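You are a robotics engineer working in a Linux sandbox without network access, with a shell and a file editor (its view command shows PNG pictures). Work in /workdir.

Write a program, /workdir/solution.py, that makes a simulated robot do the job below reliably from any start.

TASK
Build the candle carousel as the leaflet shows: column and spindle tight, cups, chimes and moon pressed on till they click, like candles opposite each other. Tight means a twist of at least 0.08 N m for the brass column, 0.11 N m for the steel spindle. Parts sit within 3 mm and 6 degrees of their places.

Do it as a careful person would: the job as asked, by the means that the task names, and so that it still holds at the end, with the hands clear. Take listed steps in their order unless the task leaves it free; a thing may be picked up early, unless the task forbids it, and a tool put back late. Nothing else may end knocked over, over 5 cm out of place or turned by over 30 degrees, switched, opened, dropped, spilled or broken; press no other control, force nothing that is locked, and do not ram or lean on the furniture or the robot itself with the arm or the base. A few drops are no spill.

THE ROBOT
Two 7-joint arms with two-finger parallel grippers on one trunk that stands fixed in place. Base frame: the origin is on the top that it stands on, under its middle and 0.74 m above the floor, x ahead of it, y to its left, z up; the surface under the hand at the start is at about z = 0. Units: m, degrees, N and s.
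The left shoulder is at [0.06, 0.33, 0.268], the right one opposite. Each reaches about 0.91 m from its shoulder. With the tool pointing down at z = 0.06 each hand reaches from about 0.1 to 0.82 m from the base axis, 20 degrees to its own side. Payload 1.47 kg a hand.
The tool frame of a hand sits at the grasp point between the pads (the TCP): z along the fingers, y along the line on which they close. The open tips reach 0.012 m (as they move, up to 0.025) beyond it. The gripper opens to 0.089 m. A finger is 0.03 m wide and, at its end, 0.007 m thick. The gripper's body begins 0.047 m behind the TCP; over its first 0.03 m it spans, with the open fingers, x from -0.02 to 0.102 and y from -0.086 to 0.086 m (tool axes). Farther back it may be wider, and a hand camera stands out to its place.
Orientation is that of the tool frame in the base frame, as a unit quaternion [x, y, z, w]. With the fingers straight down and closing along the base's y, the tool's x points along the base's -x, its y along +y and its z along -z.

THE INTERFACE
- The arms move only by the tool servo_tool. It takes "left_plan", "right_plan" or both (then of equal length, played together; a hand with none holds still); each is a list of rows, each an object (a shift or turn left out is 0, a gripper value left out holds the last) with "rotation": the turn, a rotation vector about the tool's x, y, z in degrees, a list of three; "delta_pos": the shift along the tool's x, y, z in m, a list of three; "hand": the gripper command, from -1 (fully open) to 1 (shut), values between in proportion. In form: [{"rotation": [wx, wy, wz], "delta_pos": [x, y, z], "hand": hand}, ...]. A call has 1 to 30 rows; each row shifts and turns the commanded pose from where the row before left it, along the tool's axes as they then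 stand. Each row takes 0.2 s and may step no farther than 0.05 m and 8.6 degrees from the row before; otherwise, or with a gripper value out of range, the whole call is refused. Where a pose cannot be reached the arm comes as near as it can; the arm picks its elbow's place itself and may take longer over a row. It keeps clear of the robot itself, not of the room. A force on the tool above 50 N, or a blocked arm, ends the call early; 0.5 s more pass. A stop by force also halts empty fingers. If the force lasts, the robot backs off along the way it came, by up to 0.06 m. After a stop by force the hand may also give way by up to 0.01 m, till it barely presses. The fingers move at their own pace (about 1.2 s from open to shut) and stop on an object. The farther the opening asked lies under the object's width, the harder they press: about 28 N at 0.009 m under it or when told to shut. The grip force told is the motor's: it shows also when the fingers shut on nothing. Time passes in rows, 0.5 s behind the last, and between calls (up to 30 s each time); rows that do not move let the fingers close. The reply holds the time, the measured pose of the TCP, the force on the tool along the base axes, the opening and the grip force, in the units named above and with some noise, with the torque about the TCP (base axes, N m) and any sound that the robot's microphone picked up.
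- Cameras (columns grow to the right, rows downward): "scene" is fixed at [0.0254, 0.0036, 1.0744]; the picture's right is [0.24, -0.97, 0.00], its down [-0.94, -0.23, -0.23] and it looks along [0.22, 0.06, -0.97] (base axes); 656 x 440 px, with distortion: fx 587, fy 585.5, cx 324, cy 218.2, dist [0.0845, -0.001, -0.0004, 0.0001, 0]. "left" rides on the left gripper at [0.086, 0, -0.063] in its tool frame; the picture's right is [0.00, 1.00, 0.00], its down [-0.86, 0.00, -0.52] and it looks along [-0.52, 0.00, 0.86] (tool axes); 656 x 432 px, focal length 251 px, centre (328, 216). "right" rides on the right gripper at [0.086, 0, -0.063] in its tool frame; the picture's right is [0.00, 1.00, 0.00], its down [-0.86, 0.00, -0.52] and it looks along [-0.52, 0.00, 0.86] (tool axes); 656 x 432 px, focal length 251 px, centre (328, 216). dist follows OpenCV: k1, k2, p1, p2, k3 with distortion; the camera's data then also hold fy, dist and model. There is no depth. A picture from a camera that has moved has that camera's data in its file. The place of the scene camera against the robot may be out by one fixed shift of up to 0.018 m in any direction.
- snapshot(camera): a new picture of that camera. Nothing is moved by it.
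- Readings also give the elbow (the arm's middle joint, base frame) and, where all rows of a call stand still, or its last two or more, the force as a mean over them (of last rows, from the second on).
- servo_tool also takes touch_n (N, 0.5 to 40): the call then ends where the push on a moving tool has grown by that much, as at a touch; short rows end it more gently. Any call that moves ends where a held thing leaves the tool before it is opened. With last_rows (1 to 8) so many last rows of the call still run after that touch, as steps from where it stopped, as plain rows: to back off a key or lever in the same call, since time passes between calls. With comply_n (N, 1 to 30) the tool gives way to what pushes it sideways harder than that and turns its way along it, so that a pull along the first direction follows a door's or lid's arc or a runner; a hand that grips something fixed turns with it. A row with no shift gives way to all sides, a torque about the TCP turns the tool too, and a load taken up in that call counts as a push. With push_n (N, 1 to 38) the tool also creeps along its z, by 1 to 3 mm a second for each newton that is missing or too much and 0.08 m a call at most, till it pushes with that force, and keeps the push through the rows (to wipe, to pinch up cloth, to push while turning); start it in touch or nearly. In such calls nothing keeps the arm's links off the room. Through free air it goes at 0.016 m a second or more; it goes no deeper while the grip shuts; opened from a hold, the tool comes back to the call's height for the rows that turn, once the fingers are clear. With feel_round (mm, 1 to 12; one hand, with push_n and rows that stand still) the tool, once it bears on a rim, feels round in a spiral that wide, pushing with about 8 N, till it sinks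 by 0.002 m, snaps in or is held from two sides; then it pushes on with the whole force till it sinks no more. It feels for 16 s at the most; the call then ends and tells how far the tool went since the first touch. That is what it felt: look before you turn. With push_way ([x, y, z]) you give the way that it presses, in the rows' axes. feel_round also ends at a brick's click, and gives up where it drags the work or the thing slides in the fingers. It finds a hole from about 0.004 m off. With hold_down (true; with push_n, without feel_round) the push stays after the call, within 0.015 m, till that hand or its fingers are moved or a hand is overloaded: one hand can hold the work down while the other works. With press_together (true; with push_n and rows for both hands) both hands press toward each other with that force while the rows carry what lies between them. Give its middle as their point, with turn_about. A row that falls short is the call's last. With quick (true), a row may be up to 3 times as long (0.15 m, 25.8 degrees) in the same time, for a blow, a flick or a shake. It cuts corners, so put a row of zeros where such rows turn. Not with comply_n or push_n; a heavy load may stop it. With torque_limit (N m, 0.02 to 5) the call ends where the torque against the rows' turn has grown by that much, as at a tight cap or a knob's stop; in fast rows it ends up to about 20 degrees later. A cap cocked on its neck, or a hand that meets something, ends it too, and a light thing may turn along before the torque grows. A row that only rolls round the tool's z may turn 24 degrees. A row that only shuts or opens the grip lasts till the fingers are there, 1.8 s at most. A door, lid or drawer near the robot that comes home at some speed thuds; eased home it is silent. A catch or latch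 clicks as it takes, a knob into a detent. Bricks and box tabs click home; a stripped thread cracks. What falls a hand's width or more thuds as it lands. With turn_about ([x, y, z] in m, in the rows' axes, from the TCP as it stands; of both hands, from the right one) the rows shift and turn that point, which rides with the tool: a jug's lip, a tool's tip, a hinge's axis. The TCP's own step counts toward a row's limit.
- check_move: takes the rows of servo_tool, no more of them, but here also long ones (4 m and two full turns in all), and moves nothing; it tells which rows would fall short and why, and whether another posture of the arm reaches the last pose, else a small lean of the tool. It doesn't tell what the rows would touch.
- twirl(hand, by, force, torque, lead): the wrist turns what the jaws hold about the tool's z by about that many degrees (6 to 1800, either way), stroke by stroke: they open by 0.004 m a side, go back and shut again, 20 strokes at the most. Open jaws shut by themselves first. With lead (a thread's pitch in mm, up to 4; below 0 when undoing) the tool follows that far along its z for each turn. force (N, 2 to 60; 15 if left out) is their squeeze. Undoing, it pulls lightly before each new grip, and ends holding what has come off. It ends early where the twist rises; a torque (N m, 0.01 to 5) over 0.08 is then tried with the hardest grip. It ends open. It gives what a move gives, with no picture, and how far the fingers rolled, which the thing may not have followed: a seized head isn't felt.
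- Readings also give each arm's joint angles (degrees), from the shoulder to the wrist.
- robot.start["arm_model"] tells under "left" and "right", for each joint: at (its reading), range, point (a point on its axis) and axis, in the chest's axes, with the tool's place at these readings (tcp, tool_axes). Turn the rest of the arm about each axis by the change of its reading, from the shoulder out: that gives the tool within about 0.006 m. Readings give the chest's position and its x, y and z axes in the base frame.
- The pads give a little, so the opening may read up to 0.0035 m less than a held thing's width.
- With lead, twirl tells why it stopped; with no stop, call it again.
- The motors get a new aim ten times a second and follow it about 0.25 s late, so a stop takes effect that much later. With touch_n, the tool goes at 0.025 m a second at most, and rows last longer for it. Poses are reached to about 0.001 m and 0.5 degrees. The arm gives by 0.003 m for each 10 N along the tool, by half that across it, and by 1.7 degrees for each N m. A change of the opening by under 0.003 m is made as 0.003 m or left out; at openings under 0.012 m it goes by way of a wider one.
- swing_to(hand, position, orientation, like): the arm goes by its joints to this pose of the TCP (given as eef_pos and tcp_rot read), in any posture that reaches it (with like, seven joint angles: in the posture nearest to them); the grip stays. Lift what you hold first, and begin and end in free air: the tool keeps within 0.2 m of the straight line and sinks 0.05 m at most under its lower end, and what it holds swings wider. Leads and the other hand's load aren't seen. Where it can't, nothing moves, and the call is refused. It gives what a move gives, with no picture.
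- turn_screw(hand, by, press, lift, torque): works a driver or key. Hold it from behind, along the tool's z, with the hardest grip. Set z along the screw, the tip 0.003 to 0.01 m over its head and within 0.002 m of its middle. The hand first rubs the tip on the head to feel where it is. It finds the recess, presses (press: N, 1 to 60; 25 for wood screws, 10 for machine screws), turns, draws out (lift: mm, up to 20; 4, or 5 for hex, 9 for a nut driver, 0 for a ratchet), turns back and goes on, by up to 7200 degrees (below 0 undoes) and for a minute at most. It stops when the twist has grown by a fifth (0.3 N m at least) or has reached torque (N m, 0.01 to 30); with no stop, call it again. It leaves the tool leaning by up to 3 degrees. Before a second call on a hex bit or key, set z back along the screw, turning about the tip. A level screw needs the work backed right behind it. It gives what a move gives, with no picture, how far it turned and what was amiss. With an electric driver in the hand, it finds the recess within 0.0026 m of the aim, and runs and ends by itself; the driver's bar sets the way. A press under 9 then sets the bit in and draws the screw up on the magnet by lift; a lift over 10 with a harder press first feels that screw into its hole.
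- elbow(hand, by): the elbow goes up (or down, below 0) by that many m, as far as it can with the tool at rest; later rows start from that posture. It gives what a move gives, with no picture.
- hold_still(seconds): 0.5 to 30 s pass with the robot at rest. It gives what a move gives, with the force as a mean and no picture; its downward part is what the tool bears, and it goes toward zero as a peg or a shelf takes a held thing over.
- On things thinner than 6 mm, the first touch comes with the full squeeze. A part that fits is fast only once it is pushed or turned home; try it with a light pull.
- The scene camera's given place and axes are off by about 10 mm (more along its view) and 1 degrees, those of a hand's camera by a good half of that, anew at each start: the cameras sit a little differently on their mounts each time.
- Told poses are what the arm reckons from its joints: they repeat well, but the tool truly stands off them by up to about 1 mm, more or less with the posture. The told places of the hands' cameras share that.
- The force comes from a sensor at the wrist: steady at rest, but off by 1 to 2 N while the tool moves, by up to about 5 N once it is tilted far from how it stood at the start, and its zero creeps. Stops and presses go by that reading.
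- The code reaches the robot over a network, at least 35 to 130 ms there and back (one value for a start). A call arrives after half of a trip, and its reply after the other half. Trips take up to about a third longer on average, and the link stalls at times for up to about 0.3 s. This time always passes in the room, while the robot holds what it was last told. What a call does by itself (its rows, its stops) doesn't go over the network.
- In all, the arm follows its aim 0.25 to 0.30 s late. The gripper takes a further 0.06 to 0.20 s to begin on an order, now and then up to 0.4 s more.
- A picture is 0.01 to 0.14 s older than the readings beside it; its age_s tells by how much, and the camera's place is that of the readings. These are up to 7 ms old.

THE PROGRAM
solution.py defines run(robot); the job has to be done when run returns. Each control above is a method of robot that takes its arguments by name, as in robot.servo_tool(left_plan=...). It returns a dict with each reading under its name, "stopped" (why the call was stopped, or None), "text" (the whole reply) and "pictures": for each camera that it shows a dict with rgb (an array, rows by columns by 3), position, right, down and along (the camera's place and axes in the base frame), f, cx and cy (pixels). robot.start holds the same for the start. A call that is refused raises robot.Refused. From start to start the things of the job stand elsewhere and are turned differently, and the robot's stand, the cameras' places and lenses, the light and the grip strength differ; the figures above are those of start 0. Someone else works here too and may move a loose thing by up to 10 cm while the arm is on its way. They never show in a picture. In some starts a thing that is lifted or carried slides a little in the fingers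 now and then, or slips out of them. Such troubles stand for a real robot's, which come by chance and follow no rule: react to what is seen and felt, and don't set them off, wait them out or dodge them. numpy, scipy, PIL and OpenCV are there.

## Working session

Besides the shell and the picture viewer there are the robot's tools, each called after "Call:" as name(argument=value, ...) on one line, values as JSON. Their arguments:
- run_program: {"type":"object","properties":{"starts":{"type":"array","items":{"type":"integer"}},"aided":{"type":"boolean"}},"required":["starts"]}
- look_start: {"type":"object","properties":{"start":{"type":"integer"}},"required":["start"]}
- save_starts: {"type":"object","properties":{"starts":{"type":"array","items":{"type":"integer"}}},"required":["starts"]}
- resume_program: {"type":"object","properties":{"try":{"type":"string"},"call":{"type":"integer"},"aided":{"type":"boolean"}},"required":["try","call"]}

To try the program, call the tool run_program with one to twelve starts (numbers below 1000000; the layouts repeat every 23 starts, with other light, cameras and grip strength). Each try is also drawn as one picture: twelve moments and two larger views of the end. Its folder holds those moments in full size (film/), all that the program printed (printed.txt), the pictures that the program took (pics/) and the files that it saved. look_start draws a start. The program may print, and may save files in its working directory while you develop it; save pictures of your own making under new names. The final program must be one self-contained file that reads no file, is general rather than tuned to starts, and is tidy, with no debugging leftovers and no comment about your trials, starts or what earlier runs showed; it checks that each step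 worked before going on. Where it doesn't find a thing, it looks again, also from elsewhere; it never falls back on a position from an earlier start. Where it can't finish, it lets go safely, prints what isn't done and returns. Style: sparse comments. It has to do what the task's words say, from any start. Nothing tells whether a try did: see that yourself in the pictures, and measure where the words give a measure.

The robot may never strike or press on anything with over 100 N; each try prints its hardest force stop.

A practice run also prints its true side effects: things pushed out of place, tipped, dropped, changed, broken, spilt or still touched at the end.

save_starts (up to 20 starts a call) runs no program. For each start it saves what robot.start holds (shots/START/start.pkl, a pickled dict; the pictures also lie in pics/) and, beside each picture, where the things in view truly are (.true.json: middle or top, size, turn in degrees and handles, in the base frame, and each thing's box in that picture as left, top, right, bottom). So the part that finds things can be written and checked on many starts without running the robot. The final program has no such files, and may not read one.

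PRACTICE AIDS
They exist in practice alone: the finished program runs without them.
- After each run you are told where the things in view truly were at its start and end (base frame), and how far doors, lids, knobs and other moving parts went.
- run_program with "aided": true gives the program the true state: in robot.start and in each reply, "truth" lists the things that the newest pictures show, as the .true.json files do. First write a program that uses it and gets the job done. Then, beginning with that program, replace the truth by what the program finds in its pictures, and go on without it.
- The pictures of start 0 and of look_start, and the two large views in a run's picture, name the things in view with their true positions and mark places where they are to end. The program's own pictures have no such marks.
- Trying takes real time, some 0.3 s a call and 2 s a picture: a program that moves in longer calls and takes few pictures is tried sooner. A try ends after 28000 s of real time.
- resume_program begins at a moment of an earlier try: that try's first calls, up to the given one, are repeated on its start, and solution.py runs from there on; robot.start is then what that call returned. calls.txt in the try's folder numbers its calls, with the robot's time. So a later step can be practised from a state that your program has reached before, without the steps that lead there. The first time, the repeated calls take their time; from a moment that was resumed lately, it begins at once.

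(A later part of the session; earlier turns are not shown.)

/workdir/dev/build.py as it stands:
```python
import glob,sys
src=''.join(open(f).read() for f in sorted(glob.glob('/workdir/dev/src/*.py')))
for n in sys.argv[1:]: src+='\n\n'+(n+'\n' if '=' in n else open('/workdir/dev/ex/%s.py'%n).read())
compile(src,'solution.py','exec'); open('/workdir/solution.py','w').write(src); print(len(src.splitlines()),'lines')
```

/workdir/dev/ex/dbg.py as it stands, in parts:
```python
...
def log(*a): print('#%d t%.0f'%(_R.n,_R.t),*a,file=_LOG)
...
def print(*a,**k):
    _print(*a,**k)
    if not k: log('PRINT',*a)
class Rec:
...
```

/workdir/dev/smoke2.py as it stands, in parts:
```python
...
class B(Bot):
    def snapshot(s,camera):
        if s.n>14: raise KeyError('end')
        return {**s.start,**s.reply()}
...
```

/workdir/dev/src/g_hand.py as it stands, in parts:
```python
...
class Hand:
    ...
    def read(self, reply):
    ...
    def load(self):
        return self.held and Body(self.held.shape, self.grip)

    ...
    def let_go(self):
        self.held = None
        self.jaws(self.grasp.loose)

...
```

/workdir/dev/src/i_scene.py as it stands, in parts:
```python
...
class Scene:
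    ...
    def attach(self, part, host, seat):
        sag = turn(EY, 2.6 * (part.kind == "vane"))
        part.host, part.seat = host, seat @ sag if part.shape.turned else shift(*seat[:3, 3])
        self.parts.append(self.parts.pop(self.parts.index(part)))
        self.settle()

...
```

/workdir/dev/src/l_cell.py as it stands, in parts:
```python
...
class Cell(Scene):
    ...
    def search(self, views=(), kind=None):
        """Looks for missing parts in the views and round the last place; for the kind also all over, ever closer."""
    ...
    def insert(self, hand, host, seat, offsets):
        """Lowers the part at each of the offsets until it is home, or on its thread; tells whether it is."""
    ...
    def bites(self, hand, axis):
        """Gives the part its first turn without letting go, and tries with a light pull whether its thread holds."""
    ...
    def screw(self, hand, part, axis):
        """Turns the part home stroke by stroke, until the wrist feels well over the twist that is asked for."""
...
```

View /workdir/dev/v/a.png

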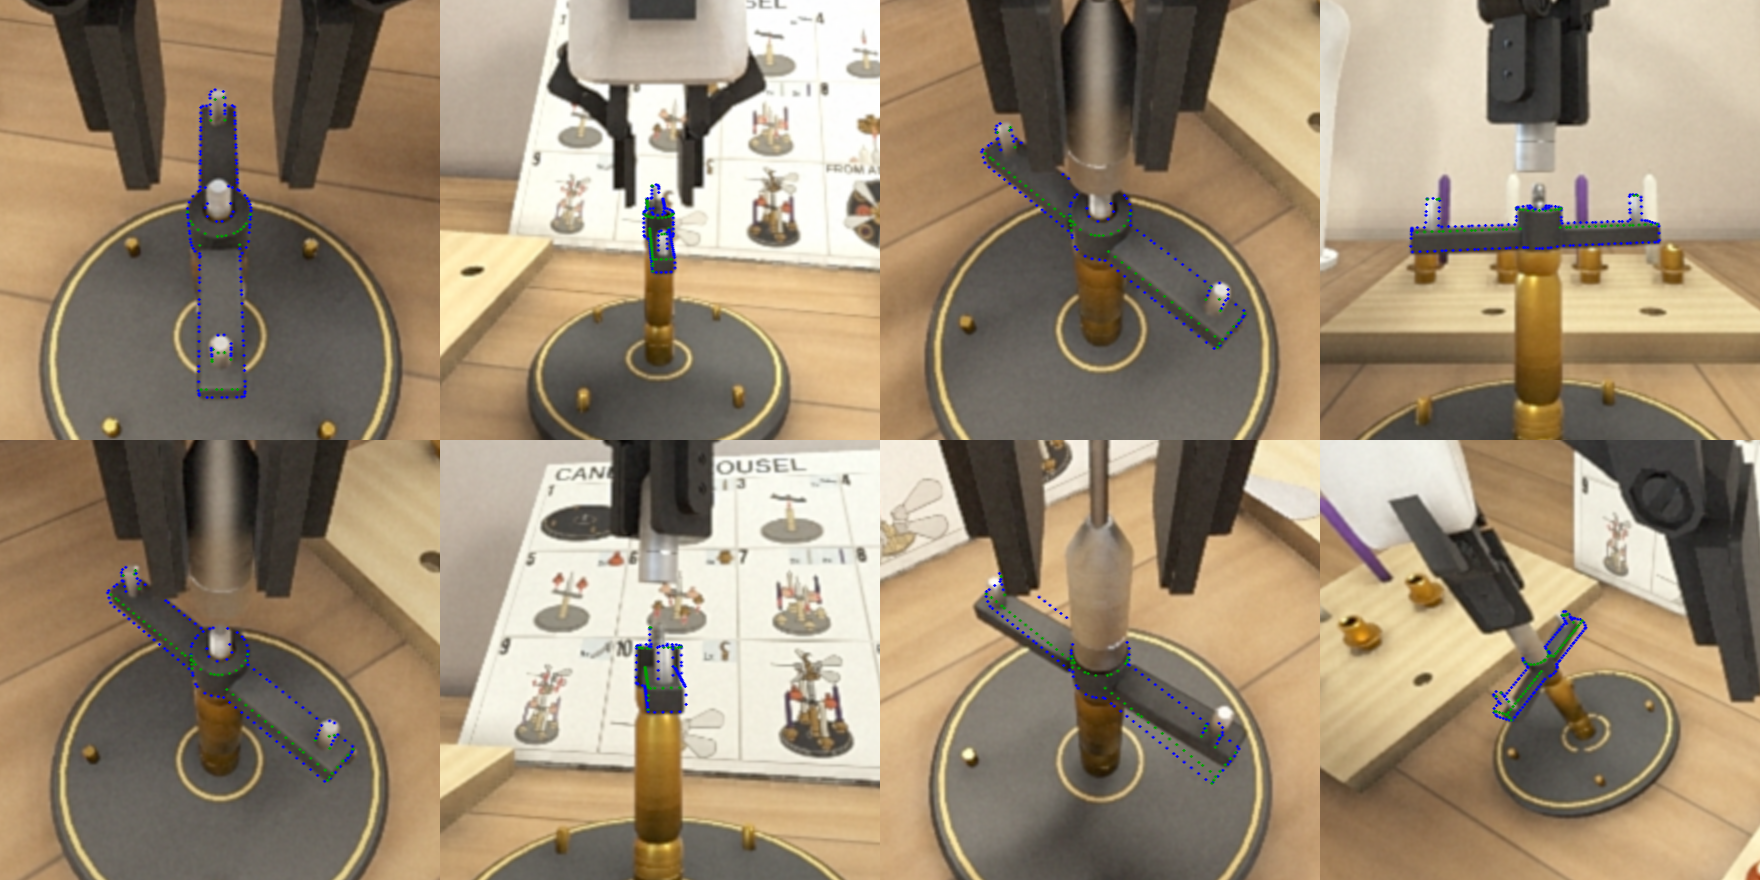

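```bash
cd /workdir && cat > /tmp/b.py <<'E'
import glob,re,os
fs=sorted(set(glob.glob('dev/keep/logs/*.txt'))|set(glob.glob('runs/03[0-3]*/log.txt')))
for f in fs:
    L=open(f).read().split('\n'); kind=None; o=[]
    for i,l in enumerate(L):
        if '> fetch' in l: kind=l.split()[-1]
        if '> bites' in l and kind=='spindle':
            left=re.search(r'left \[([^\]]*)\]',L[i-1]).group(1).split()[-1]
            h=l.split()[-1][0]; F=[]
            for m in L[i+1:]:
                if '< bites' in m: r=m.split()[3]; break
                if ' servo '+h in m: F.append(re.search(r'F \[([^\]]*)\]',m).group(1).split()[-1])
            o.append('%s %s %s'%(left,','.join(F[:7]),r[0]))
    y=[re.search(r'seat yaw (\S+)',L[i+1]).group(1) for i,l in enumerate(L) if '> face bar' in l]
    print(f[-14:],' | '.join(o),'yaw',[round((float(v)+45)%90-45,1) for v in y])
E
python3 /tmp/b.py; head -c 600 runs/036_start120/calls.txt; sed -n 362,366p runs/036_start120/calls.txt | cut -c1-300
```

```text
ogs/034_45.txt 6.3 -2.3,-0.5,-0.4,1.2,1.3,-1.,-3.1 b yaw [-0.5]
ogs/034_47.txt 6.4 -2.2,-1.,0.6,0.1,1.,-1.2,-3.4 b yaw [-1.1]
ogs/034_48.txt 6.7 -1.6,0.1,0.1,0.7,0.6,-1.8,-4.9 b yaw [1.8]
ogs/034_51.txt 6.3 -2.4,-1.,-0.3,-0.2,-0.2,-0.2,-2.2 b yaw [0.3]
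35_start56.txt 6.5 -2.4,-1.8,0.2,0.5,0.3,-1.6,-2.8 b yaw [0.6]
35_start57.txt 6.7 -2.2,-2.9,-0.5,-0.8,-0.5,-2.9,-5.8 b yaw [-1.6]
35_start58.txt 6.3 -2.1,-0.5,-0.7,0.8,0.1,0.2,-2.2 b yaw [2.1]
35_start59.txt 6.5 -1.3,-2.4,-0.1,1.1,0.8,-0.7,-2.7 b yaw [2.1]
35_start60.txt 6.3 -2.,-2.7,-0.6,0.2,0.2,-2.3,-5.1 b yaw [-0.1]
35_start61.txt 6.5 -2.5,-0.9,-0.8,0.7,0.1,-2.4,-5.6 b yaw [1.6]
35_start62.txt 5.8 -2.8,-2.8,-2.8,-0.3,-2.7,-3.,-5.7 b yaw [0.4]
35_start66.txt 6.4 -2.3,-0.3,-0.1,-0.2,-0.3,-2.4,-5.2 b yaw [-4.1]
35_start70.txt 6.4 -2.4,-1.,-1.,0.2,-0.5,-2.5,-4.9 b yaw [0.2]
35_start74.txt 6.2 -2.4,-0.8,-0.6,-0.6,-0.1,-0.3,-2. b yaw [0.0]
35_start89.txt 6.3 -2.3,-3.2,-0.9,-0.3,-0.2,-2.4,-5.1 b yaw [0.5]
35_start97.txt 6.2 -2.5,-2.,0.4,0.1,0.2,-2.5,-5.4 b yaw [0.0]
6_start105.txt 5.8 -2.2,-2.5,-0.9,0.,-0.2,-2.5,-5.5 b yaw [0.9]
6_start112.txt 6.8 -2.7,-1.6,-0.7,-0.8,-0.5,-2.6,-5.5 b yaw [1.3]
6_start120.txt 7.4 -0.6,-0.4,-0.5,0.9,1.4,0.5,-0.4 b | 5.5 -1.9,-3.2,-0.6,0.4,0.7,-2.,-5. b yaw [9.4]
36_start63.txt 6.1 -2.,-2.4,-0.7,0.1,-0.2,-2.2,-4.9 b yaw [-0.4]
36_start64.txt 5.9 -2.3,0.3,0.5,0.,0.2,-2.1,-5.1 b yaw [0.7]
36_start65.txt 6.5 -2.2,-1.,-1.1,0.2,-0.2,-2.4,-5.4 b yaw [3.0]
36_start67.txt 6.4 -1.9,-2.9,-0.3,0.3,0.8,-1.9,-4.5 b yaw [-1.9]
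36_start68.txt 6.2 -2.5,-1.1,-0.6,-0.4,-1.,-3.2,-5.3 b yaw [-0.1]
36_start69.txt 6.2 -3.1,0.7,-0.3,-0.4,-1.1,-0.5,-3.1 b yaw [-0.9]
36_start71.txt 6.4 -2.4,-1.1,-0.7,0.,0.1,-2.3,-5.3 b yaw [-0.4]
36_start72.txt 6.3 -2.,-0.8,0.5,0.5,0.2,-2.4,-5.5 b yaw [0.1]
36_start82.txt 6.8 -1.9,0.7,0.,0.1,0.1,0.1,-1.5 b yaw [-0.5]
start0/log.txt 5.9 -2.7,-0.1,0.,0.,-0.1,-0.3,-0.1 b yaw [0.0]
start1/log.txt 6.7 -2.3,-0.9,-0.3,0.7,-0.4,-2.5,-4.7 b yaw []
tart13/log.txt 6.3 -2.1,-3.3,-0.4,-0.6,-0.8,-2.8,-4.4 b yaw [1.1]
tart14/log.txt 6.1 -1.4,-2.4,-0.4,0.4,0.9,-1.6,-4.6 b yaw [1.3]
tart17/log.txt 6.9 -1.6,0.2,0.7,0.7,0.7,-1.5,-4.5 b yaw [-0.2]
tart18/log.txt 6.5 -3.3,-1.5,0.8,-0.8,0.7,-1.6,-3.8 b yaw [-0.1]
tart19/log.txt 6.7 -2.5,-2.8,-0.1,0.1,0.1,-2.3,-5.3 b yaw [2.5]
tart20/log.txt 6.3 -1.7,-0.2,0.3,0.5,0.5,-2.2,-3.4 b yaw []
tart21/log.txt 6.3 -2.5,-0.1,0.,0.,0.1,-2.4,-4.3 b yaw [1.6]
start3/log.txt 6.5 -2.2,-0.3,1.6,0.2,1.2,-1.1,-3.3 b yaw [-0.5]
start4/log.txt 6.6 -3.2,-1.6,-1.9,0.6,-0.8,-0.5,-3. b yaw [0.0]
start5/log.txt 6.3 -1.6,-0.3,-0.3,-0.3,0.6,-0.8,-4.2 b yaw [0.0]
start1/log.txt 6.6 -1.9,-2.,0.2,0.,1.4,-2.3,-4.6 b yaw [0.4]
tart20/log.txt 6.8 -1.7,-2.2,0.,0.6,0.5,-1.9,-4.8 b yaw [0.7]
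tart22/log.txt 6.4 -2.4,-3.1,-0.4,0.5,0.1,-2.6,-5.7 b yaw [0.3]
tart25/log.txt 6.1 -1.4,-2.6,-0.1,0.7,0.5,-1.6,-4.5 b yaw [0.7]
tart29/log.txt 6.4 -2.9,-1.8,0.3,0.8,0.9,-1.4,-4.4 b yaw []
tart30/log.txt 6.4 -2.2,0.6,-0.8,0.4,0.6,0.,-2.6 b yaw [0.8]
tart31/log.txt 6.4 -2.5,-1.3,-0.9,-0.2,-1.6,-3.6,-3.6 b yaw [1.2]
tart32/log.txt 6.4 -2.,-2.4,0.5,0.6,0.8,-1.6,-4.7 b yaw [0.0]
tart33/log.txt 6.4 -1.9,0.3,0.6,0.6,0.5,-1.6,-4.7 b yaw [-1.9]
tart38/log.txt 6.4 -2.6,-0.2,0.,0.,-0.1,-2.6,-5.6 b yaw [-1.0]
tart39/log.txt 6.3 -3.,-3.4,-1.2,-1.3,-0.2,-2.6,-5.5 b yaw [0.5]
tart44/log.txt 6.5 -2.8,-3.2,-0.3,-0.3,-0.1,-2.6,-5.5 b yaw [-3.0]
tart23/log.txt 5.7 -2.7,-1.5,-0.2,0.,-0.8,-1.3,-0.9 b yaw [-0.5]
tart24/log.txt 6.1 -2.2,-2.9,-0.5,0.3,0.2,-2.3,-5.6 b yaw [0.6]
tart26/log.txt 6.4 -2.,0.1,1.3,0.6,0.8,-1.8,-4.9 b yaw [-0.3]
tart27/log.txt 6.7 -1.8,1.2,0.9,1.4,1.,-1.7,-4.7 b yaw [-0.4]
tart28/log.txt 6.1 -2.2,-0.8,-1.,1.1,0.3,-1.5,-3.4 b yaw [1.2]
tart34/log.txt 6.4 -2.5,-2.6,0.,-0.3,0.1,-2.3,-5.4 b yaw [-0.1]
tart35/log.txt 6.1 -1.7,-2.1,-0.1,2.,0.8,-0.6,-3. b yaw [1.2]
tart36/log.txt 6.2 -1.8,-2.7,0.,0.4,0.2,0.,-1.9 b yaw [1.4]
tart37/log.txt 6.3 -1.9,-2.5,-0.6,0.2,0.4,-2.1,-4.9 b yaw [0.1]
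tart40/log.txt 6.2 -2.2,-1.3,-0.8,-1.,-0.2,-2.8,-3.7 b yaw [-0.1]
tart52/log.txt 6.5 -2.,-0.2,-0.5,0.4,0.5,-2.2,-5.2 b yaw [-0.4]
tart54/log.txt 6. -2.4,-3.3,-0.7,-0.1,-0.6,-2.3,-5.1 b yaw [1.4]
1 0.1 s snapshot
2 0.3 s snapshot
3 2.2 s swing_to
4 8.9 s swing_to
5 10.6 s swing_to
6 12.6 s swing_to
7 12.7 s snapshot
8 19.5 s swing_to
9 19.6 s snapshot
10 21.6 s swing_to
11 21.8 s snapshot
12 24.6 s swing_to
13 24.8 s snapshot
14 26.3 s swing_to
15 26.4 s snapshot
16 32.4 s swing_to
17 32.5 s snapshot
18 36.2 s swing_to
19 36.4 s snapshot
20 38.0 s swing_to
21 38.2 s snapshot
22 41.2 s swing_to
23 41.4 s snapshot
24 45.7 s swing_to
25 52.2 s swing_to
26 52.4 s snapshot
27 58.6 s swing_to
28 58.7 s snapshot
29 60.2 s swing_to
30 60.4 s snapshot
31 62.2 s swing_to
32 62.3 s snapshot
33 64362 649.6 s swing_to
363 650.9 s servo_tool
364 654.7 s servo_tool
365 655.6 s servo_tool
366 662.3 s servo_tool
```

```bash
cd /workdir && cat > dev/ex/res120.py <<'E'
def run(robot):
    global _R
    _R=Rec(robot)
    c,a,k=load('036_start120/ev/0356_insert.pkl',_R)
    for h in c.hands.values(): h.read(robot.start)
    hand,host,seat,offs=a; part=hand.held
    call=Cell.call; ys=[]
    def spy(s,name,**kw):
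        r=call(s,name,**kw)
        if name!='snapshot' and (kw.get('left_plan')):
            t=robot.snapshot(camera='left').get('truth') or []
            b=[x for x in t if 'bar' in x['name']]; bs=[x for x in t if 'base' in x['name']]
            ys.append('%d:%s/%s'%(356+_R.n,b[0]['yaw'] if b else '?',bs[0]['yaw'] if bs else '?'))
        return r
    Cell.call=spy
    print(c.insert(hand,host,seat,offs)); axis=(host.T@seat)[:2,3]
    print(c.bites(hand,axis)); hand.let_go(); c.attach(part,host,seat); c.screw(hand,part,axis)
    print(' '.join(ys))
E
python3 dev/build.py pk dbg res120
```

```text
2613 lines
```

Call:
resume_program(try="036_start120", call=356, aided=true)

```text
start 120: the program ran to its end; ended at 793 s after 142 calls; force stops 0; side effects: none; picture: runs/037_start120/film.png
truly, at the start (base frame, m): carousel base middle [0.351, -0.058, 0.013], turned -169.0 degrees; purple spell candle middle [0.255, 0.266, 0.054], turned -90.0 degrees; white spell candle middle [0.325, 0.266, 0.054], turned -90.0 degrees; purple spell candle middle [0.395, 0.266, 0.054], turned -90.0 degrees; white spell candle middle [0.465, 0.266, 0.054], turned -90.0 degrees; bell bar middle [0.196, -0.278, 0.009], turned 86.0 degrees; rotor hub middle [0.411, -0.341, 0.035], turned 169.0 degrees; rotor vane middle [0.094, -0.447, 0.01], turned -65.0 degrees; rotor vane middle [0.302, -0.423, 0.02], turned -90.0 degrees; rotor vane middle [0.36, -0.423, 0.02], turned -90.0 degrees; rotor vane middle [0.418, -0.423, 0.02], turned -90.0 degrees; rotor vane middle [0.437, -0.241, 0.014], turned -159.0 degrees; candle cup middle [0.255, 0.191, 0.032], turned -90.0 degrees; candle cup middle [0.325, 0.191, 0.032], turned -90.0 degrees; candle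 cup middle [0.395, 0.191, 0.032], turned -90.0 degrees; candle cup middle [0.465, 0.191, 0.032], turned -90.0 degrees
truly, at the end (base frame, m): carousel base middle [0.35, -0.06, 0.013], turned 159.0 degrees; purple spell candle middle [0.255, 0.266, 0.054], turned -90.0 degrees; white spell candle middle [0.325, 0.266, 0.054], turned -90.0 degrees; purple spell candle middle [0.395, 0.266, 0.054], turned -90.0 degrees; white spell candle middle [0.465, 0.266, 0.054], turned -90.0 degrees; bell bar middle [0.35, -0.06, 0.099], turned -26.0 degrees; rotor hub middle [0.411, -0.341, 0.035], turned 169.0 degrees; rotor vane middle [0.094, -0.447, 0.01], turned -65.0 degrees; rotor vane middle [0.302, -0.423, 0.02], turned -90.0 degrees; rotor vane middle [0.36, -0.423, 0.02], turned -90.0 degrees; rotor vane middle [0.418, -0.423, 0.02], turned -90.0 degrees; rotor vane middle [0.437, -0.241, 0.014], turned -159.0 degrees; candle cup middle [0.255, 0.191, 0.032], turned -90.0 degrees; candle cup middle [0.325, 0.191, 0.032], turned -90.0 degrees; candle cup middle [0.395, 0.191, 0.032], turned -90.0 degrees; candle cup middle [0.465, 0.191, 0.032], turned -90.0 degrees
True
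False
357:176.0/-5.0 358:176.0/-5.0 363:177.0/-4.0 364:177.0/-4.0 365:177.0/-4.0 366:177.0/-4.0 367:177.0/-4.0 368:177.0/-4.0 369:177.0/-4.0 370:177.0/-4.0 371:177.0/-4.0 372:176.0/-5.0 373:176.0/-5.0 374:176.0/-5.0 375:176.0/-5.0 376:176.0/-5.0 377:176.0/-5.0 378:176.0/-5.0 379:-19.0/159.0 380:-26.0/159.0 381:-26.0/159.0 382:-26.0/159.0 383:-26.0/159.0 384:-26.0/159.0 385:-26.0/159.0 386:-26.0/159.0 387:-26.0/159.0 388:-26.0/159.0 389:-26.0/159.0 390:-26.0/159.0 391:-26.0/159.0 392:-26.0/159.0 393:-26.0/159.0 394:-26.0/159.0 395:-26.0/159.0 396:-26.0/159.0 397:-26.0/159.0 398:-26.0/159.0 399:-26.0/159.0 400:-26.0/159.0 401:-26.0/159.0 402:-26.0/159.0 403:-26.0/159.0 404:-26.0/159.0 405:-26.0/159.0 406:-26.0/159.0 407:-26.0/159.0 408:-26.0/159.0 409:-26.0/159.0 410:-26.0/159.0 411:-26.0/159.0 412:-26.0/159.0 413:-26.0/159.0 414:-26.0/159.0 415:-26.0/159.0 416:-26.0/159.0 417:-26.0/159.0 418:-26.0/159.0 419:-26.0/159.0 420:-25.0/159.0 421:-26.0/159.0 422:-26.0/159.0 423:-26.0/159.0 424:-26.0/159.0 425:-26.0/159.0 426:-26.0/159.0 427:-26.0/159.0 428:-26.0/159.0 429:-26.0/159.0
```

```bash
cd /workdir && ls runs/037_start120 runs/037_start120/film; grep -v snap runs/037_start120/log.txt | cut -c1-200 | sed -n 1,48p; tail -5 runs/037_start120/calls.txt; diff <(head -356 runs/037_start120/calls.txt) <(head -356 runs/036_start120/calls.txt) | head
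```

```text
runs/037_start120:
calls.txt
ev
film
film.png
log.txt
pics
printed.txt
raw
solution.py

runs/037_start120/film:
00_0s.png
01_32s.png
02_70s.png
03_116s.png
04_147s.png
05_184s.png
06_262s.png
07_332s.png
08_412s.png
09_513s.png
10_715s.png
11_793s.png
#0 t635 > insert left column
#1 t638 keys servo_tool ['stopped', 'text', 'time', 'left_eef_pos', 'left_tcp_rot', 'left_contact_force', 'left_mean force', 'left_moment', 'left_opening', 'left_gripper_force', 'left_joint angles', '
#1 t638   . servo l [351.2 -58.2 161.9] F [  0.3  -0.4 -18.6] Mz 0.01 o 16.0 q [ 45   7   9 121  -2  52  22]
#2 t640   . servo l [352.1 -58.7 154.6] F [  2.1  -0.8 -15.7] Mz 0.02 o 16.0 q [ 45   7   9 122  -2  50  22] !! stopped in row 9 (left hand): TOUCH; 
#2 t640 < insert True left [ 1.1 -0.2  6.9] 
#2 t640 PRINT True
#2 t640 > bites left
#3 t642   . servo r [235.9 -78.8 203. ] F [-0.3 -3.3  0.1] Mz 0.42 o 26.3 q [114 -36 -14 172 -80  83 -43]
#4 t643 keys swing_to ['stopped', 'text', 'time', 'left_eef_pos', 'left_tcp_rot', 'left_contact_force', 'left_moment', 'left_opening', 'left_gripper_force', 'left_joint angles', 'left_elbow', 'right_e
#4 t643   . swing r [ 135.2 -127.7  342.8] F [ 0.  -3.3  0.3] Mz 0.44 o 26.3 q [124 -51  12 158 -51 109 -62] off 3
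#5 t648   . swing r [ 274.  -316.1  324.3] F [-0.1 -1.5  0.8] Mz 0.00 o 26.3 q [ -7 -54   6 142   5  92 147] off 2
#6 t649   . swing r [ 300.1 -320.5  300.2] F [ 0.2 -1.7  1. ] Mz 0.00 o 26.3 q [ -5 -49   5 144   4  85 148] off 1
#7 t650   . servo l [351.5 -58.9 154.3] F [  1.1  -0.3 -17.3] Mz 0.01 o 16.0 q [ 45   7   9 121  -2  50  22]
#8 t654   . servo l [351.9 -58.4 156. ] F [ 0.3 -0.1  0. ] Mz 0.02 o 16.0 q [ 51   8   2 119  -1  54 149]
#9 t655   . servo l [351.8 -58.6 156. ] F [0.1 0.4 2.4] Mz 0.02 o 16.0 q [ 51   8   2 119  -1  54 149]
#10 t662   . servo l [350.5 -59.3 153. ] F [-0.3 -0.3 -2.6] Mz 0.02 o 16.0 q [ 32   9  22 120  -2  52 -99]
#11 t664   . servo l [350.6 -58.8 152.8] F [-2.2  1.8 -1.9] Mz 0.03 o 16.0 q [  32    9   21  119   -3   54 -149]
#12 t666   . servo l [350.5 -58.6 153.1] F [-1.9  0.8 -4.2] Mz 0.00 o 16.0 q [  32    9   21  119   -3   54 -149]
#13 t667   . servo l [350.6 -58.6 153.1] F [-2.   0.2 -7.2] Mz 0.00 o 16.0 q [  32    9   21  119   -3   54 -149]
#14 t668   . servo l [350.6 -58.6 153.1] F [ -2.1  -0.4 -10.3] Mz 0.00 o 16.0 q [  32    9   21  119   -3   54 -149]
#15 t670   . servo l [350.6 -58.5 153.2] F [ -1.8  -1.2 -13.2] Mz 0.00 o 16.0 q [  32    9   21  119   -3   54 -149]
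#16 t671   . servo l [350.9 -57.8 152.9] F [ -0.9  -0.1 -15. ] Mz 0.00 o 16.0 q [  32    9   21  119   -3   54 -149]
#17 t672   . servo l [350.6 -57.9 153. ] F [  0.5  -0.1 -17.2] Mz 0.04 o 15.7 q [  32    9   21  119   -3   54 -148]
#18 t674   . servo l [349.8 -57.7 153.2] F [  0.3  -0.4 -18.4] Mz 0.02 o 15.7 q [  32    9   21  119   -3   54 -148]
#19 t675   . servo l [350.2 -57.6 154.5] F [  0.4  -0.3 -18.6] Mz 0.02 o 15.7 q [  32    9   21  119   -3   54 -149]
#20 t677   . servo l [350.1 -57.2 155.7] F [  0.2  -0.2 -18.5] Mz 0.02 o 15.7 q [  32    9   21  119   -3   54 -149]
#21 t678   . servo l [350.3 -57.2 156.6] F [  0.3  -0.3 -18.7] Mz 0.01 o 15.7 q [  32    9   21  118   -3   55 -149]
#22 t680   . servo l [349.8 -57.1 173. ] F [ -1.    1.4 -17.1] Mz 0.02 o 15.7 q [  32    8   22  117   -2   57 -149]
#23 t685   . servo l [350.7 -58.3 173.4] F [  0.6  -0.9 -18.4] Mz 0.02 o 15.7 q [ 39   6  15 120  -2  54  22]
#23 t685 < bites False 
#23 t685 PRINT False
#24 t687   . servo l [350.4 -58.2 173.6] F [ 0.3 -0.6 -2.1] Mz 0.03 o 24.9 q [ 39   6  15 120  -2  53  21]
#24 t687 > screw left spindle
#25 t688   . servo l [349.9 -57.8 171.6] F [ 0.3 -0.7  0.1] Mz 0.02 o 24.9 q [ 39   6  15 119  -2  54  21]
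#26 t690   . servo l [350.2 -57.4 171.2] F [ 0.3 -0.5  0.3] Mz 0.02 o 24.9 q [ 44   6   9 119  -1  55 150]
#27 t692   . servo l [349.9 -57.5 171.2] F [-0.4 -0.6  0.4] Mz -0.01 o 16.0 q [ 44   6   9 119  -1  55 149]
#28 t696   . servo l [348.1 -59.5 170.3] F [-2.  -3.1  0.4] Mz 0.02 o 16.0 q [  27    7   27  119   -4   54 -128]
#29 t698   . servo l [348.2 -59.4 170.3] F [-2.5 -2.2  1.1] Mz 0.02 o 16.0 q [  27    7   27  119   -4   55 -132]
#30 t699   . servo l [348.1 -59.2 170.3] F [-2.5 -2.2  1. ] Mz 0.01 o 16.0 q [  27    7   27  119   -4   54 -134]
#31 t700   . servo l [350.5 -57.7 170.4] F [-0.3 -1.1  0.5] Mz 0.02 o 26.0 q [  27    7   27  119   -4   54 -134]
#32 t704   . servo l [350.7 -57.6 170.4] F [ 0.2 -0.4  0.3] Mz 0.02 o 26.0 q [ 41   6  12 119  -2  54 148]
#33 t706   . servo l [350.  -57.7 170.3] F [-0.8 -0.6  0.7] Mz 0.01 o 16.0 q [ 41   6  12 119  -2  54 148]
#34 t710   . servo l [348.3 -59.4 169.5] F [-1.9 -3.3  0.5] Mz 0.00 o 16.0 q [  24    7   30  119   -4   54 -128]
#35 t712   . servo l [348.3 -59.2 169.5] F [-1.4 -2.6  0.6] Mz 0.02 o 16.0 q [  24    7   30  119   -4   54 -131]
#36 t713   . servo l [348.3 -59.3 169.5] F [-1.4 -3.1  0.3] Mz 0.03 o 16.0 q [  24    8   30  119   -4   55 -134]
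#37 t714   . servo l [349.9 -57.5 169.4] F [-0.5 -1.2  0.5] Mz 0.01 o 25.5 q [  24    8   30  119   -4   55 -134]
#38 t718   . servo l [349.7 -57.8 169.8] F [ 0.2 -0.9  0.4] Mz 0.01 o 25.5 q [ 40   6  14 119  -2  54 148]
#39 t720   . servo l [349.8 -57.8 169.7] F [ 0.5 -0.7  0.3] Mz 0.02 o 15.7 q [ 40   6  14 119  -2  54 148]
494 789.7 s snapshot
495 791.2 s servo_tool
496 791.3 s snapshot
497 793.1 s servo_tool
498 793.3 s snapshot
186,212c186,212
< 186 364.5 s swing_to
< 187 366.0 s swing_to
< 188 367.1 s swing_to
< 189 368.4 s swing_to
< 190 369.9 s swing_to
< 191 370.8 s servo_tool
< 192 371.0 s snapshot
< 193 374.2 s swing_to
< 194 375.1 s servo_tool
```

View /workdir/runs/037_start120/film.png

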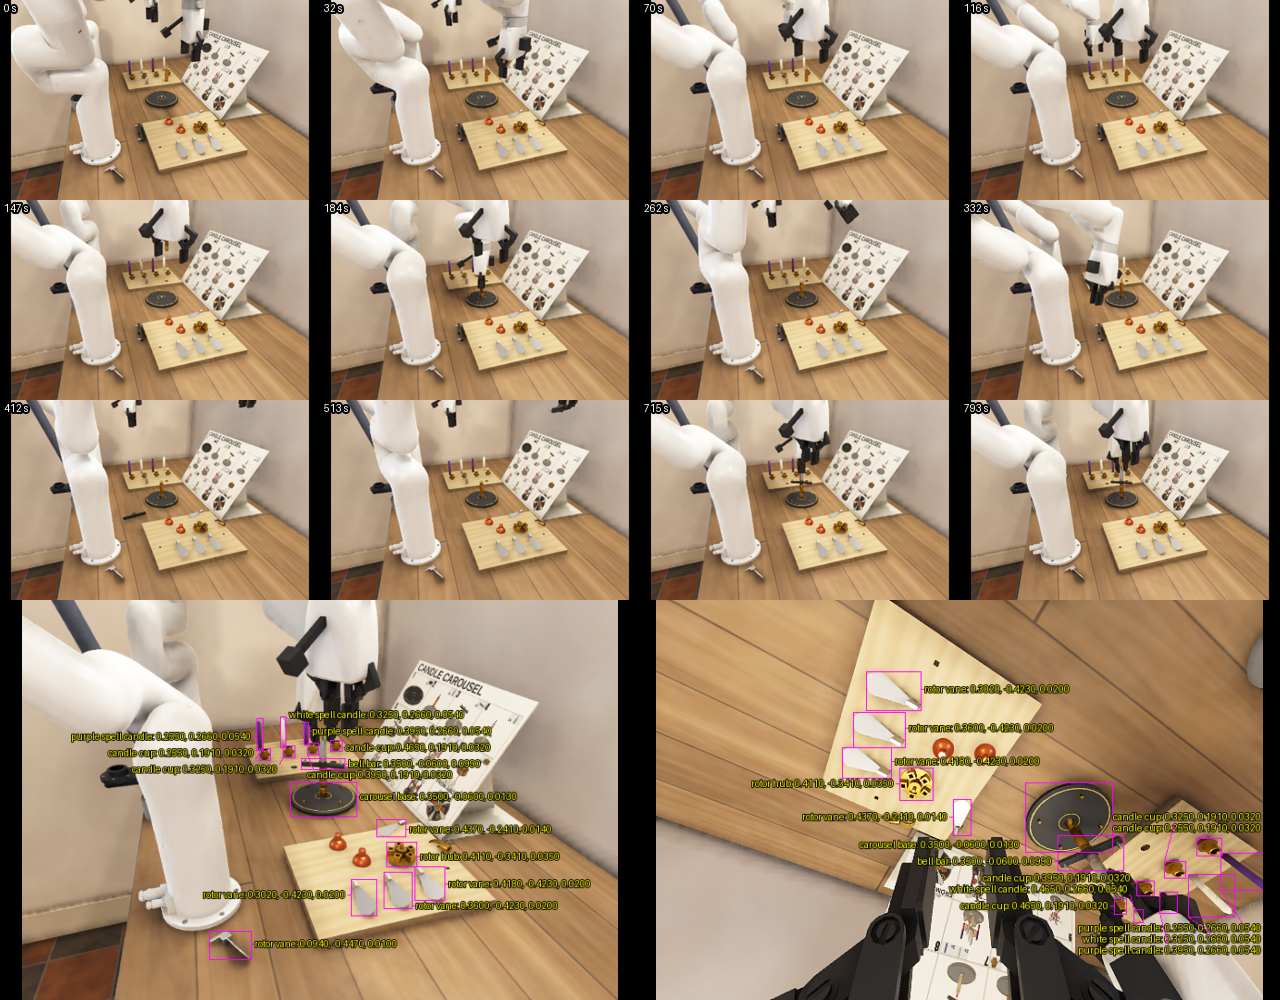

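```bash
cd /workdir && sed -n 110,225p dev/src/i_scene.py
```

```text
    def detach(self, part):
        part.host = None
        for rider in self.parts:
            if rider.host is part:
                self.detach(rider)

    def settle(self):
        for part in self.parts:
            if part.host:
                part.T = part.host.T @ part.seat

    def keep_turn(self, part):
        """Takes over how the bar or the hub is seen to be turned on its seat."""
        seen = inv(part.host.T) @ part.T if part.host else None
        if part.kind == "bar":
            part.seat = upright(part.seat[:3, 3], yaw_of(seen))
        if part.kind == "hub":
            part.seat = frame(seen[:3, :3], apply(part.seat, HUB_PIVOT) - seen[:3, :3] @ HUB_PIVOT)

    def locate_wall(self, views):
        """The side wall is where wood on the table meets paler plaster above it."""
        search, ys = Search(views, "paper"), np.arange(0.42, 0.85, 0.004)
        foot = np.stack(np.meshgrid(np.linspace(0.15, 0.7, 24), ys, [0.0]), -1)[:, :, 0]
        changes = [search.tint(i, foot + 0.012 * EZ) - search.tint(i, foot - 0.012 * EY) for i in range(len(views))]
        changes = np.clip(np.hstack(changes), -0.3, 0.8)
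        step = np.nansum(changes, 1) / (np.isfinite(changes).sum(1) + 10)
        if step.max() > 0.2:
            self.wall = side_wall(ys[step > 0.8 * step.max()].mean() - 0.018)

    def locate_base(self, views):
        search = Search(views, "black", [self.leaflet])
        base = Part("base", search.standing(shape_of("base"), (0.12, 0.52), (-0.3, 0.25))[0])
        fit([(view, base) for view in views], {base: doubt((8, 8, 0.01), 0.01)}, reaches=(6, 4, 3))
        search, yaws = Search(views, "brass"), np.arange(0, 90, 1.5)
        pins = np.array([apply(base.T @ turn(EZ, yaw + 45), circle(0.058, 0.019, n=4)) for yaw in yaws])
        glint = np.hstack([search.tint(i, pins) for i in range(len(views))])
        base.T = base.T @ turn(EZ, yaws[np.nansum(np.abs(glint - np.nanmedian(glint)).clip(max=1), 1).argmax()])
        return base

    def locate_fixtures(self, views):
        """Finds the base, the boards and the leaflet, and with them where the cameras truly sit."""
        base, pine, paper = self.locate_base(views), Search(views, "pine"), Search(views, "paper")
        things = [Body(shape_of("board"), pine.standing(shape_of("board"), (0.2, 0.47), ys)[0])
                  for ys in ((0.03, 0.5), (-0.55, -0.05))]
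        things += [Body(shape_of("leaflet"), paper.standing(shape_of("leaflet"), (0.42, 0.62), (-0.3, 0.3))[0]), base]
        doubts = {thing: doubt((10, 10, 0.2), (0.03, 0.03, 3)) for thing in things}
        doubts.update({view.mount: doubt(6, 0.7) for view in views})
        fit([(view, thing) for view in views for thing in (*things, *view.fingers)], {**doubts, **view_doubts(views, 0.3)},
            reaches=(9, 6, 4, 3, 2, 1.5), most=140)
        if min(rating(views, thing)[0] for thing in things) < 0.55:
            return False
        self.boards = [Body(Solid([block((-145, 145), (-120, 120), (0, 18))], 12), thing.T) for thing in things[:2]]
        self.leaflet, self.base, self.clutter, self.parts = easel(things[2].T, 213), base, [], [base]
        self.back = back_wall(self.leaflet.T[0, 3] + 0.185)
        return True

    def judge(self, search, kind, shape, T):
        """A part of the kind fitted to the views from T, with its merit; that is less where the fingers have missed it."""
        part, others = Part(kind, T, shape), self.solids()
        fit([(view, part) for view in search.views], {part: part.doubt((4, 4, 2), 6, 6)}, others, (4, 2.5, 1.5), 140)
        merit, weight = rating(search.views, part, others)
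        gap = abs(hovering(shape, part.T[None], self.floor)[0])
        part.merit = merit * min(1, search.parted(part, others) / 0.5) * weight / (weight + 0.2)
        part.merit += 0.03 * (tilt_of(part.T) < 8) - min(0.1, 20 * max(0, gap - 0.002))
        part.merit -= 0.1 * sum(miss.kind == kind and norm(miss.middle() - part.middle()) < 0.006
                                and angle(miss.T[:3, 2], part.T[:3, 2]) < 20 for miss in self.misses)
        return part

    def match(self, search, kinds, seed, known=None):
        """The likeliest part at the seed; one that is known already is also tried turned about."""
        tries = [(kind, *guess) for kind in kinds for guess in search.lying(kind, seed, self.floor, 2 if known else 1)]
        if known:
            tries += [(known.kind, shape_of(known.kind), T) for T in search.spun(shape_of(known.kind), known.T)]
        best = max([*(self.judge(search, *guess) for guess in tries), *[known] * bool(known)], key=merit_of, default=None)
        if best and best.merit > 0.4 and best is not known and best.shape is shape_of(best.kind):
            over = jogged(best.T[None], best.shape.skin.mean(0), np.r_[0, 0, 0, np.pi * best.T[:3, 0]][None])[0]
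            best = max(best, self.judge(search, best.kind, best.shape, over), key=merit_of)
        return best

    def taken(self, points):
        """Whether a good share of the points lies in a part that is known."""
        return any(np.mean(part.shape.depth(apply(inv(part.T), points)).min(-1) < 0.004) > 0.35
                   for part in self.parts if part is not self.base)

    def searching(self, views, material):
        return Search(views, material, [self.leaflet, self.wall, self.back, *self.room[1:]])

    def identify(self, views):
        """Looks in the views for every part that is missing."""
        def wanted(seed):
            return [kind for kind in self.missing() if material in KINDS[kind][0] and not self.taken(seed)]

        def accept(part, least):
            if part.merit > least and part.kind in self.missing() and not self.taken(part.skin()):
                self.parts.append(part)

        for material in dict.fromkeys(material for kind in self.missing() for material in KINDS[kind][0].split()):
            search, doubtful = self.searching(views, material), []
            for seed in search.seeds(self.floor, (-0.03, self.back.T[0, 3] - 0.04), (-0.6, self.wall.T[1, 3]))[:60]:
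                part = self.match(search.near(seed), wanted(seed), seed)
                if part:
                    accept(part, 0.66)
                    doubtful.append([seed, part])
            for most in (6, 3, 3):
                doubtful = sorted((pair for pair in doubtful if wanted(pair[0])), key=lambda pair: -pair[1].merit)
                for pair in doubtful[:most]:
                    seed, part = pair
                    if kinds := wanted(seed):
                        pair[1] = self.match(search.near(seed), kinds, seed, part if part.kind in kinds else None) or part
                        accept(pair[1], 0.62)
            for part in sorted((pair[1] for pair in doubtful), key=lambda part: -part.merit - 0.12 * (tilt_of(part.T) < 8)):
                accept(part, 0.38)
```

```bash
cd /workdir && for k in 67 65 68 72; do echo "== $k"; grep -n -B7 -A3 -E 'PRINT Trouble: the (right hand|fingers met)' runs/036_start$k/log.txt | grep -v '< \(fetch\|pick\|place\|approach\) TROUBLE' | cut -c1-260; done
```

```text
== 67
1407-#973 t1562   . snap left
1408-#973 t1562 > approach left vane
1409-#974 t1563   . servo l [ 382.3 -167.7  169.7] F [ 0.6 -1.   1. ] Mz -0.06 o 13.9 q [  41   28   -4  106 -104  -37   22] !! head pan, tilt: [12.8, 68.8]
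1410-#975 t1565   . servo l [ 381.5 -177.4  161.5] F [ 0.3 -0.3  1.6] Mz -0.08 o 13.9 q [  41   30   -4  104 -103  -37   21] !! head pan, tilt: [12.8, 68.8] | stopped in row 5 (left hand): TOUCH; 
1412-#975 t1565 < hand_over TROUBLE the fingers met something on their way to the vane
1414:#975 t1565 PRINT Trouble: the fingers met something on their way to the vane.
1415-#975 t1565 > recover
1416-#976 t1566   . servo l [ 381.8 -160.4  175.3] F [ 0.8 -0.7  0.8] Mz -0.09 o 13.9 q [  41   27   -4  107 -104  -38   22] !! head pan, tilt: [12.8, 68.8]
1417-#977 t1567   . servo l [ 381.5 -160.6  186.6] F [ 0.7 -0.9  0.9] Mz -0.08 o 13.9 q [  42   26   -5  106 -107  -39   25] !! head pan, tilt: [12.8, 68.8]
1418-#978 t1569   . swing l [571.2 242.2 378.8] F [-0.1 -0.6  1. ] Mz 0.08 o 13.9 q [ 18 -18  -2 128 -43  35 102] off 0 !! head pan, tilt: [12.8, 68.8]
1419-#979 t1571   . swing l [299.9 319.9 299.6] F [ 0.1 -0.7  0.3] Mz 0.00 o 13.9 q [  2 -49   0 144   0  84 152] off 0 !! head pan, tilt: [12.8, 68.8]
1420-#979 t1571 > set_down right
1421-#980 t1574   . swing r [ 308.3 -188.1  108.3] F [-1.1  1.  -0.8] Mz -0.11 o 1.5 q [ 18 -19  37 160 145 -17  26] off 5 !! head pan, tilt: [12.8, 68.8]
1422-#981 t1576   . servo r [ 308.8 -188.    69.8] F [-1.1  1.2 -0.5] Mz -0.11 o 1.5 q [-11 -20  71 163 141  -6  38] !! head pan, tilt: [12.8, 68.8] | stops so far: 1 | stopped in row 10 (right hand): the arm was blocked (arm near the robot's body); =
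1423-#981 t1576 < set_down TROUBLE the right hand was stopped: stopped in row 10 (right hand): the arm was blocked (arm near the robot's body); the commanded pose is now the measured one
1424-#981 t1576 < recover TROUBLE the right hand was stopped: stopped in row 10 (right hand): the arm was blocked (arm near the robot's body); the commanded pose is now the measured one
1425:#981 t1576 PRINT Trouble: the right hand was stopped: stopped in row 10 (right hand): the arm was blocked (arm near the robot's body); the commanded pose is now the measured one.
1426-#981 t1576 > recover
1427-#982 t1577   . servo r [ 309.1 -187.9  108.4] F [-1.   1.3 -1.1] Mz -0.12 o 1.5 q [ 20 -19  36 160 143 -18  29] !! head pan, tilt: [12.8, 68.8] | stops so far: 1
1428-#982 t1577 > set_down right
== 65
1624-#1109 t1652   . servo r [ 301.2 -287.1  110. ] F [1.3 0.3 1.2] Mz -0.07 o 0.0 q [ 33 -24  -4 162 -29  60 -42]
1627-#1109 t1652 PRINT Trouble: the vane slipped out of the fingers.
1628-#1109 t1652 > recover
1629-#1110 t1652   . swing r [ 301.2 -287.1  110. ] F [1.1 0.2 0.8] Mz -0.05 o 0.0 q [ 33 -24  -4 162 -29  60 -42] off 191 like [ -4 -49   4 144   3  85 148] !! stopped (right hand): the held thing left the tool; =
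1630-#1110 t1652 < recover TROUBLE the right hand was stopped: stopped (right hand): the held thing left the tool; the commanded pose is now the measured one
1631:#1110 t1652 PRINT Trouble: the right hand was stopped: stopped (right hand): the held thing left the tool; the commanded pose is now the measured one.
1632-#1110 t1652 > recover
1633-#1111 t1657   . swing r [ 300.4 -320.   299.6] F [ 0.2  0.1 -0.4] Mz 0.01 o 0.0 q [ -6 -49   5 144   4  85 148] off 1
1634-#1111 t1657 > search
== 68
1113-#770 t1158   . servo r [ 205.9 -271.8   46.3] F [-0.2 -0.1 -1.2] Mz 0.00 o 26.0 q [  94  -22  -57  166  143  -32 -148]
1114-#771 t1159   . servo r [ 205.9 -271.8   46.4] F [-0.3 -0.  -1.2] Mz 0.00 o 16.7 q [  94  -22  -57  166  143  -32 -148]
1115-#771 t1159 > lift right
1116-#772 t1160   . servo r [ 202.  -275.    46.8] F [-0.2  0.9  2.5] Mz -0.02 o 16.7 q [  77  -33  -37  176  135  -29 -138] !! right hand out of reach, approached as far as the arm can: row 3 (row 3: the arm would meet the robot's body; short by 0.002 m and 4
1117-#772 t1160 < lift TROUBLE the right hand fell short of its aim
1120:#772 t1160 PRINT Trouble: the right hand fell short of its aim.
1121-#772 t1160 > recover
1122-#773 t1161   . servo r [ 201.3 -275.6  110.7] F [-0.2 -0.2 -1.6] Mz 0.01 o 16.7 q [  77  -49  -34  170  144  -49 -145]
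1123-#773 t1161 > set_down right
== 72
1515-#1003 t1432 > pick right vane
1516-#1004 t1435   . servo r [ 520.4 -330.3  440. ] F [ 0.5 -0.2  0.3] Mz -0.01 o 22.6 q [ -8   1   8  81   0  98 150]
1517-#1005 t1437   . swing r [ 646.6 -200.6  403.2] F [ 2.2  0.4 -1.7] Mz 0.10 o 22.6 q [  8  -6   1 119  86  26  67] off 2
1518-#1006 t1440   . swing r [ 193.  -319.9  106.2] F [0.1 0.  0.4] Mz -0.02 o 22.6 q [ 28 -14 -11 157 170 -47 -16] off 1
1519-#1007 t1441   . servo r [ 192.9 -319.8   84. ] F [ 0.2 -0.3  0.7] Mz -0.02 o 22.6 q [ 29  -9 -11 158 170 -42 -15] !! right hand out of reach, approached as far as the arm can: row 2 (row 2: the arm would meet the robot's body; short by 0.024 m and 0.0 deg
1522:#1007 t1441 PRINT Trouble: the right hand fell short of its aim.
1523-#1007 t1441 > recover
1524-#1008 t1442   . servo r [ 192.7 -319.7  107.1] F [-0.2 -0.2  0.8] Mz -0.01 o 22.6 q [ 28 -14 -11 157 170 -47 -15]
1525-#1008 t1442 REFUSED swing_to right it found no way there; nothing moved [  9. -35.  -2. 149.  70.  32.  83.] from [ 28. -14. -11. 157. 170. -47. -15.] other [ -5. -49.   5. 144.   4.  85. 148.]
```

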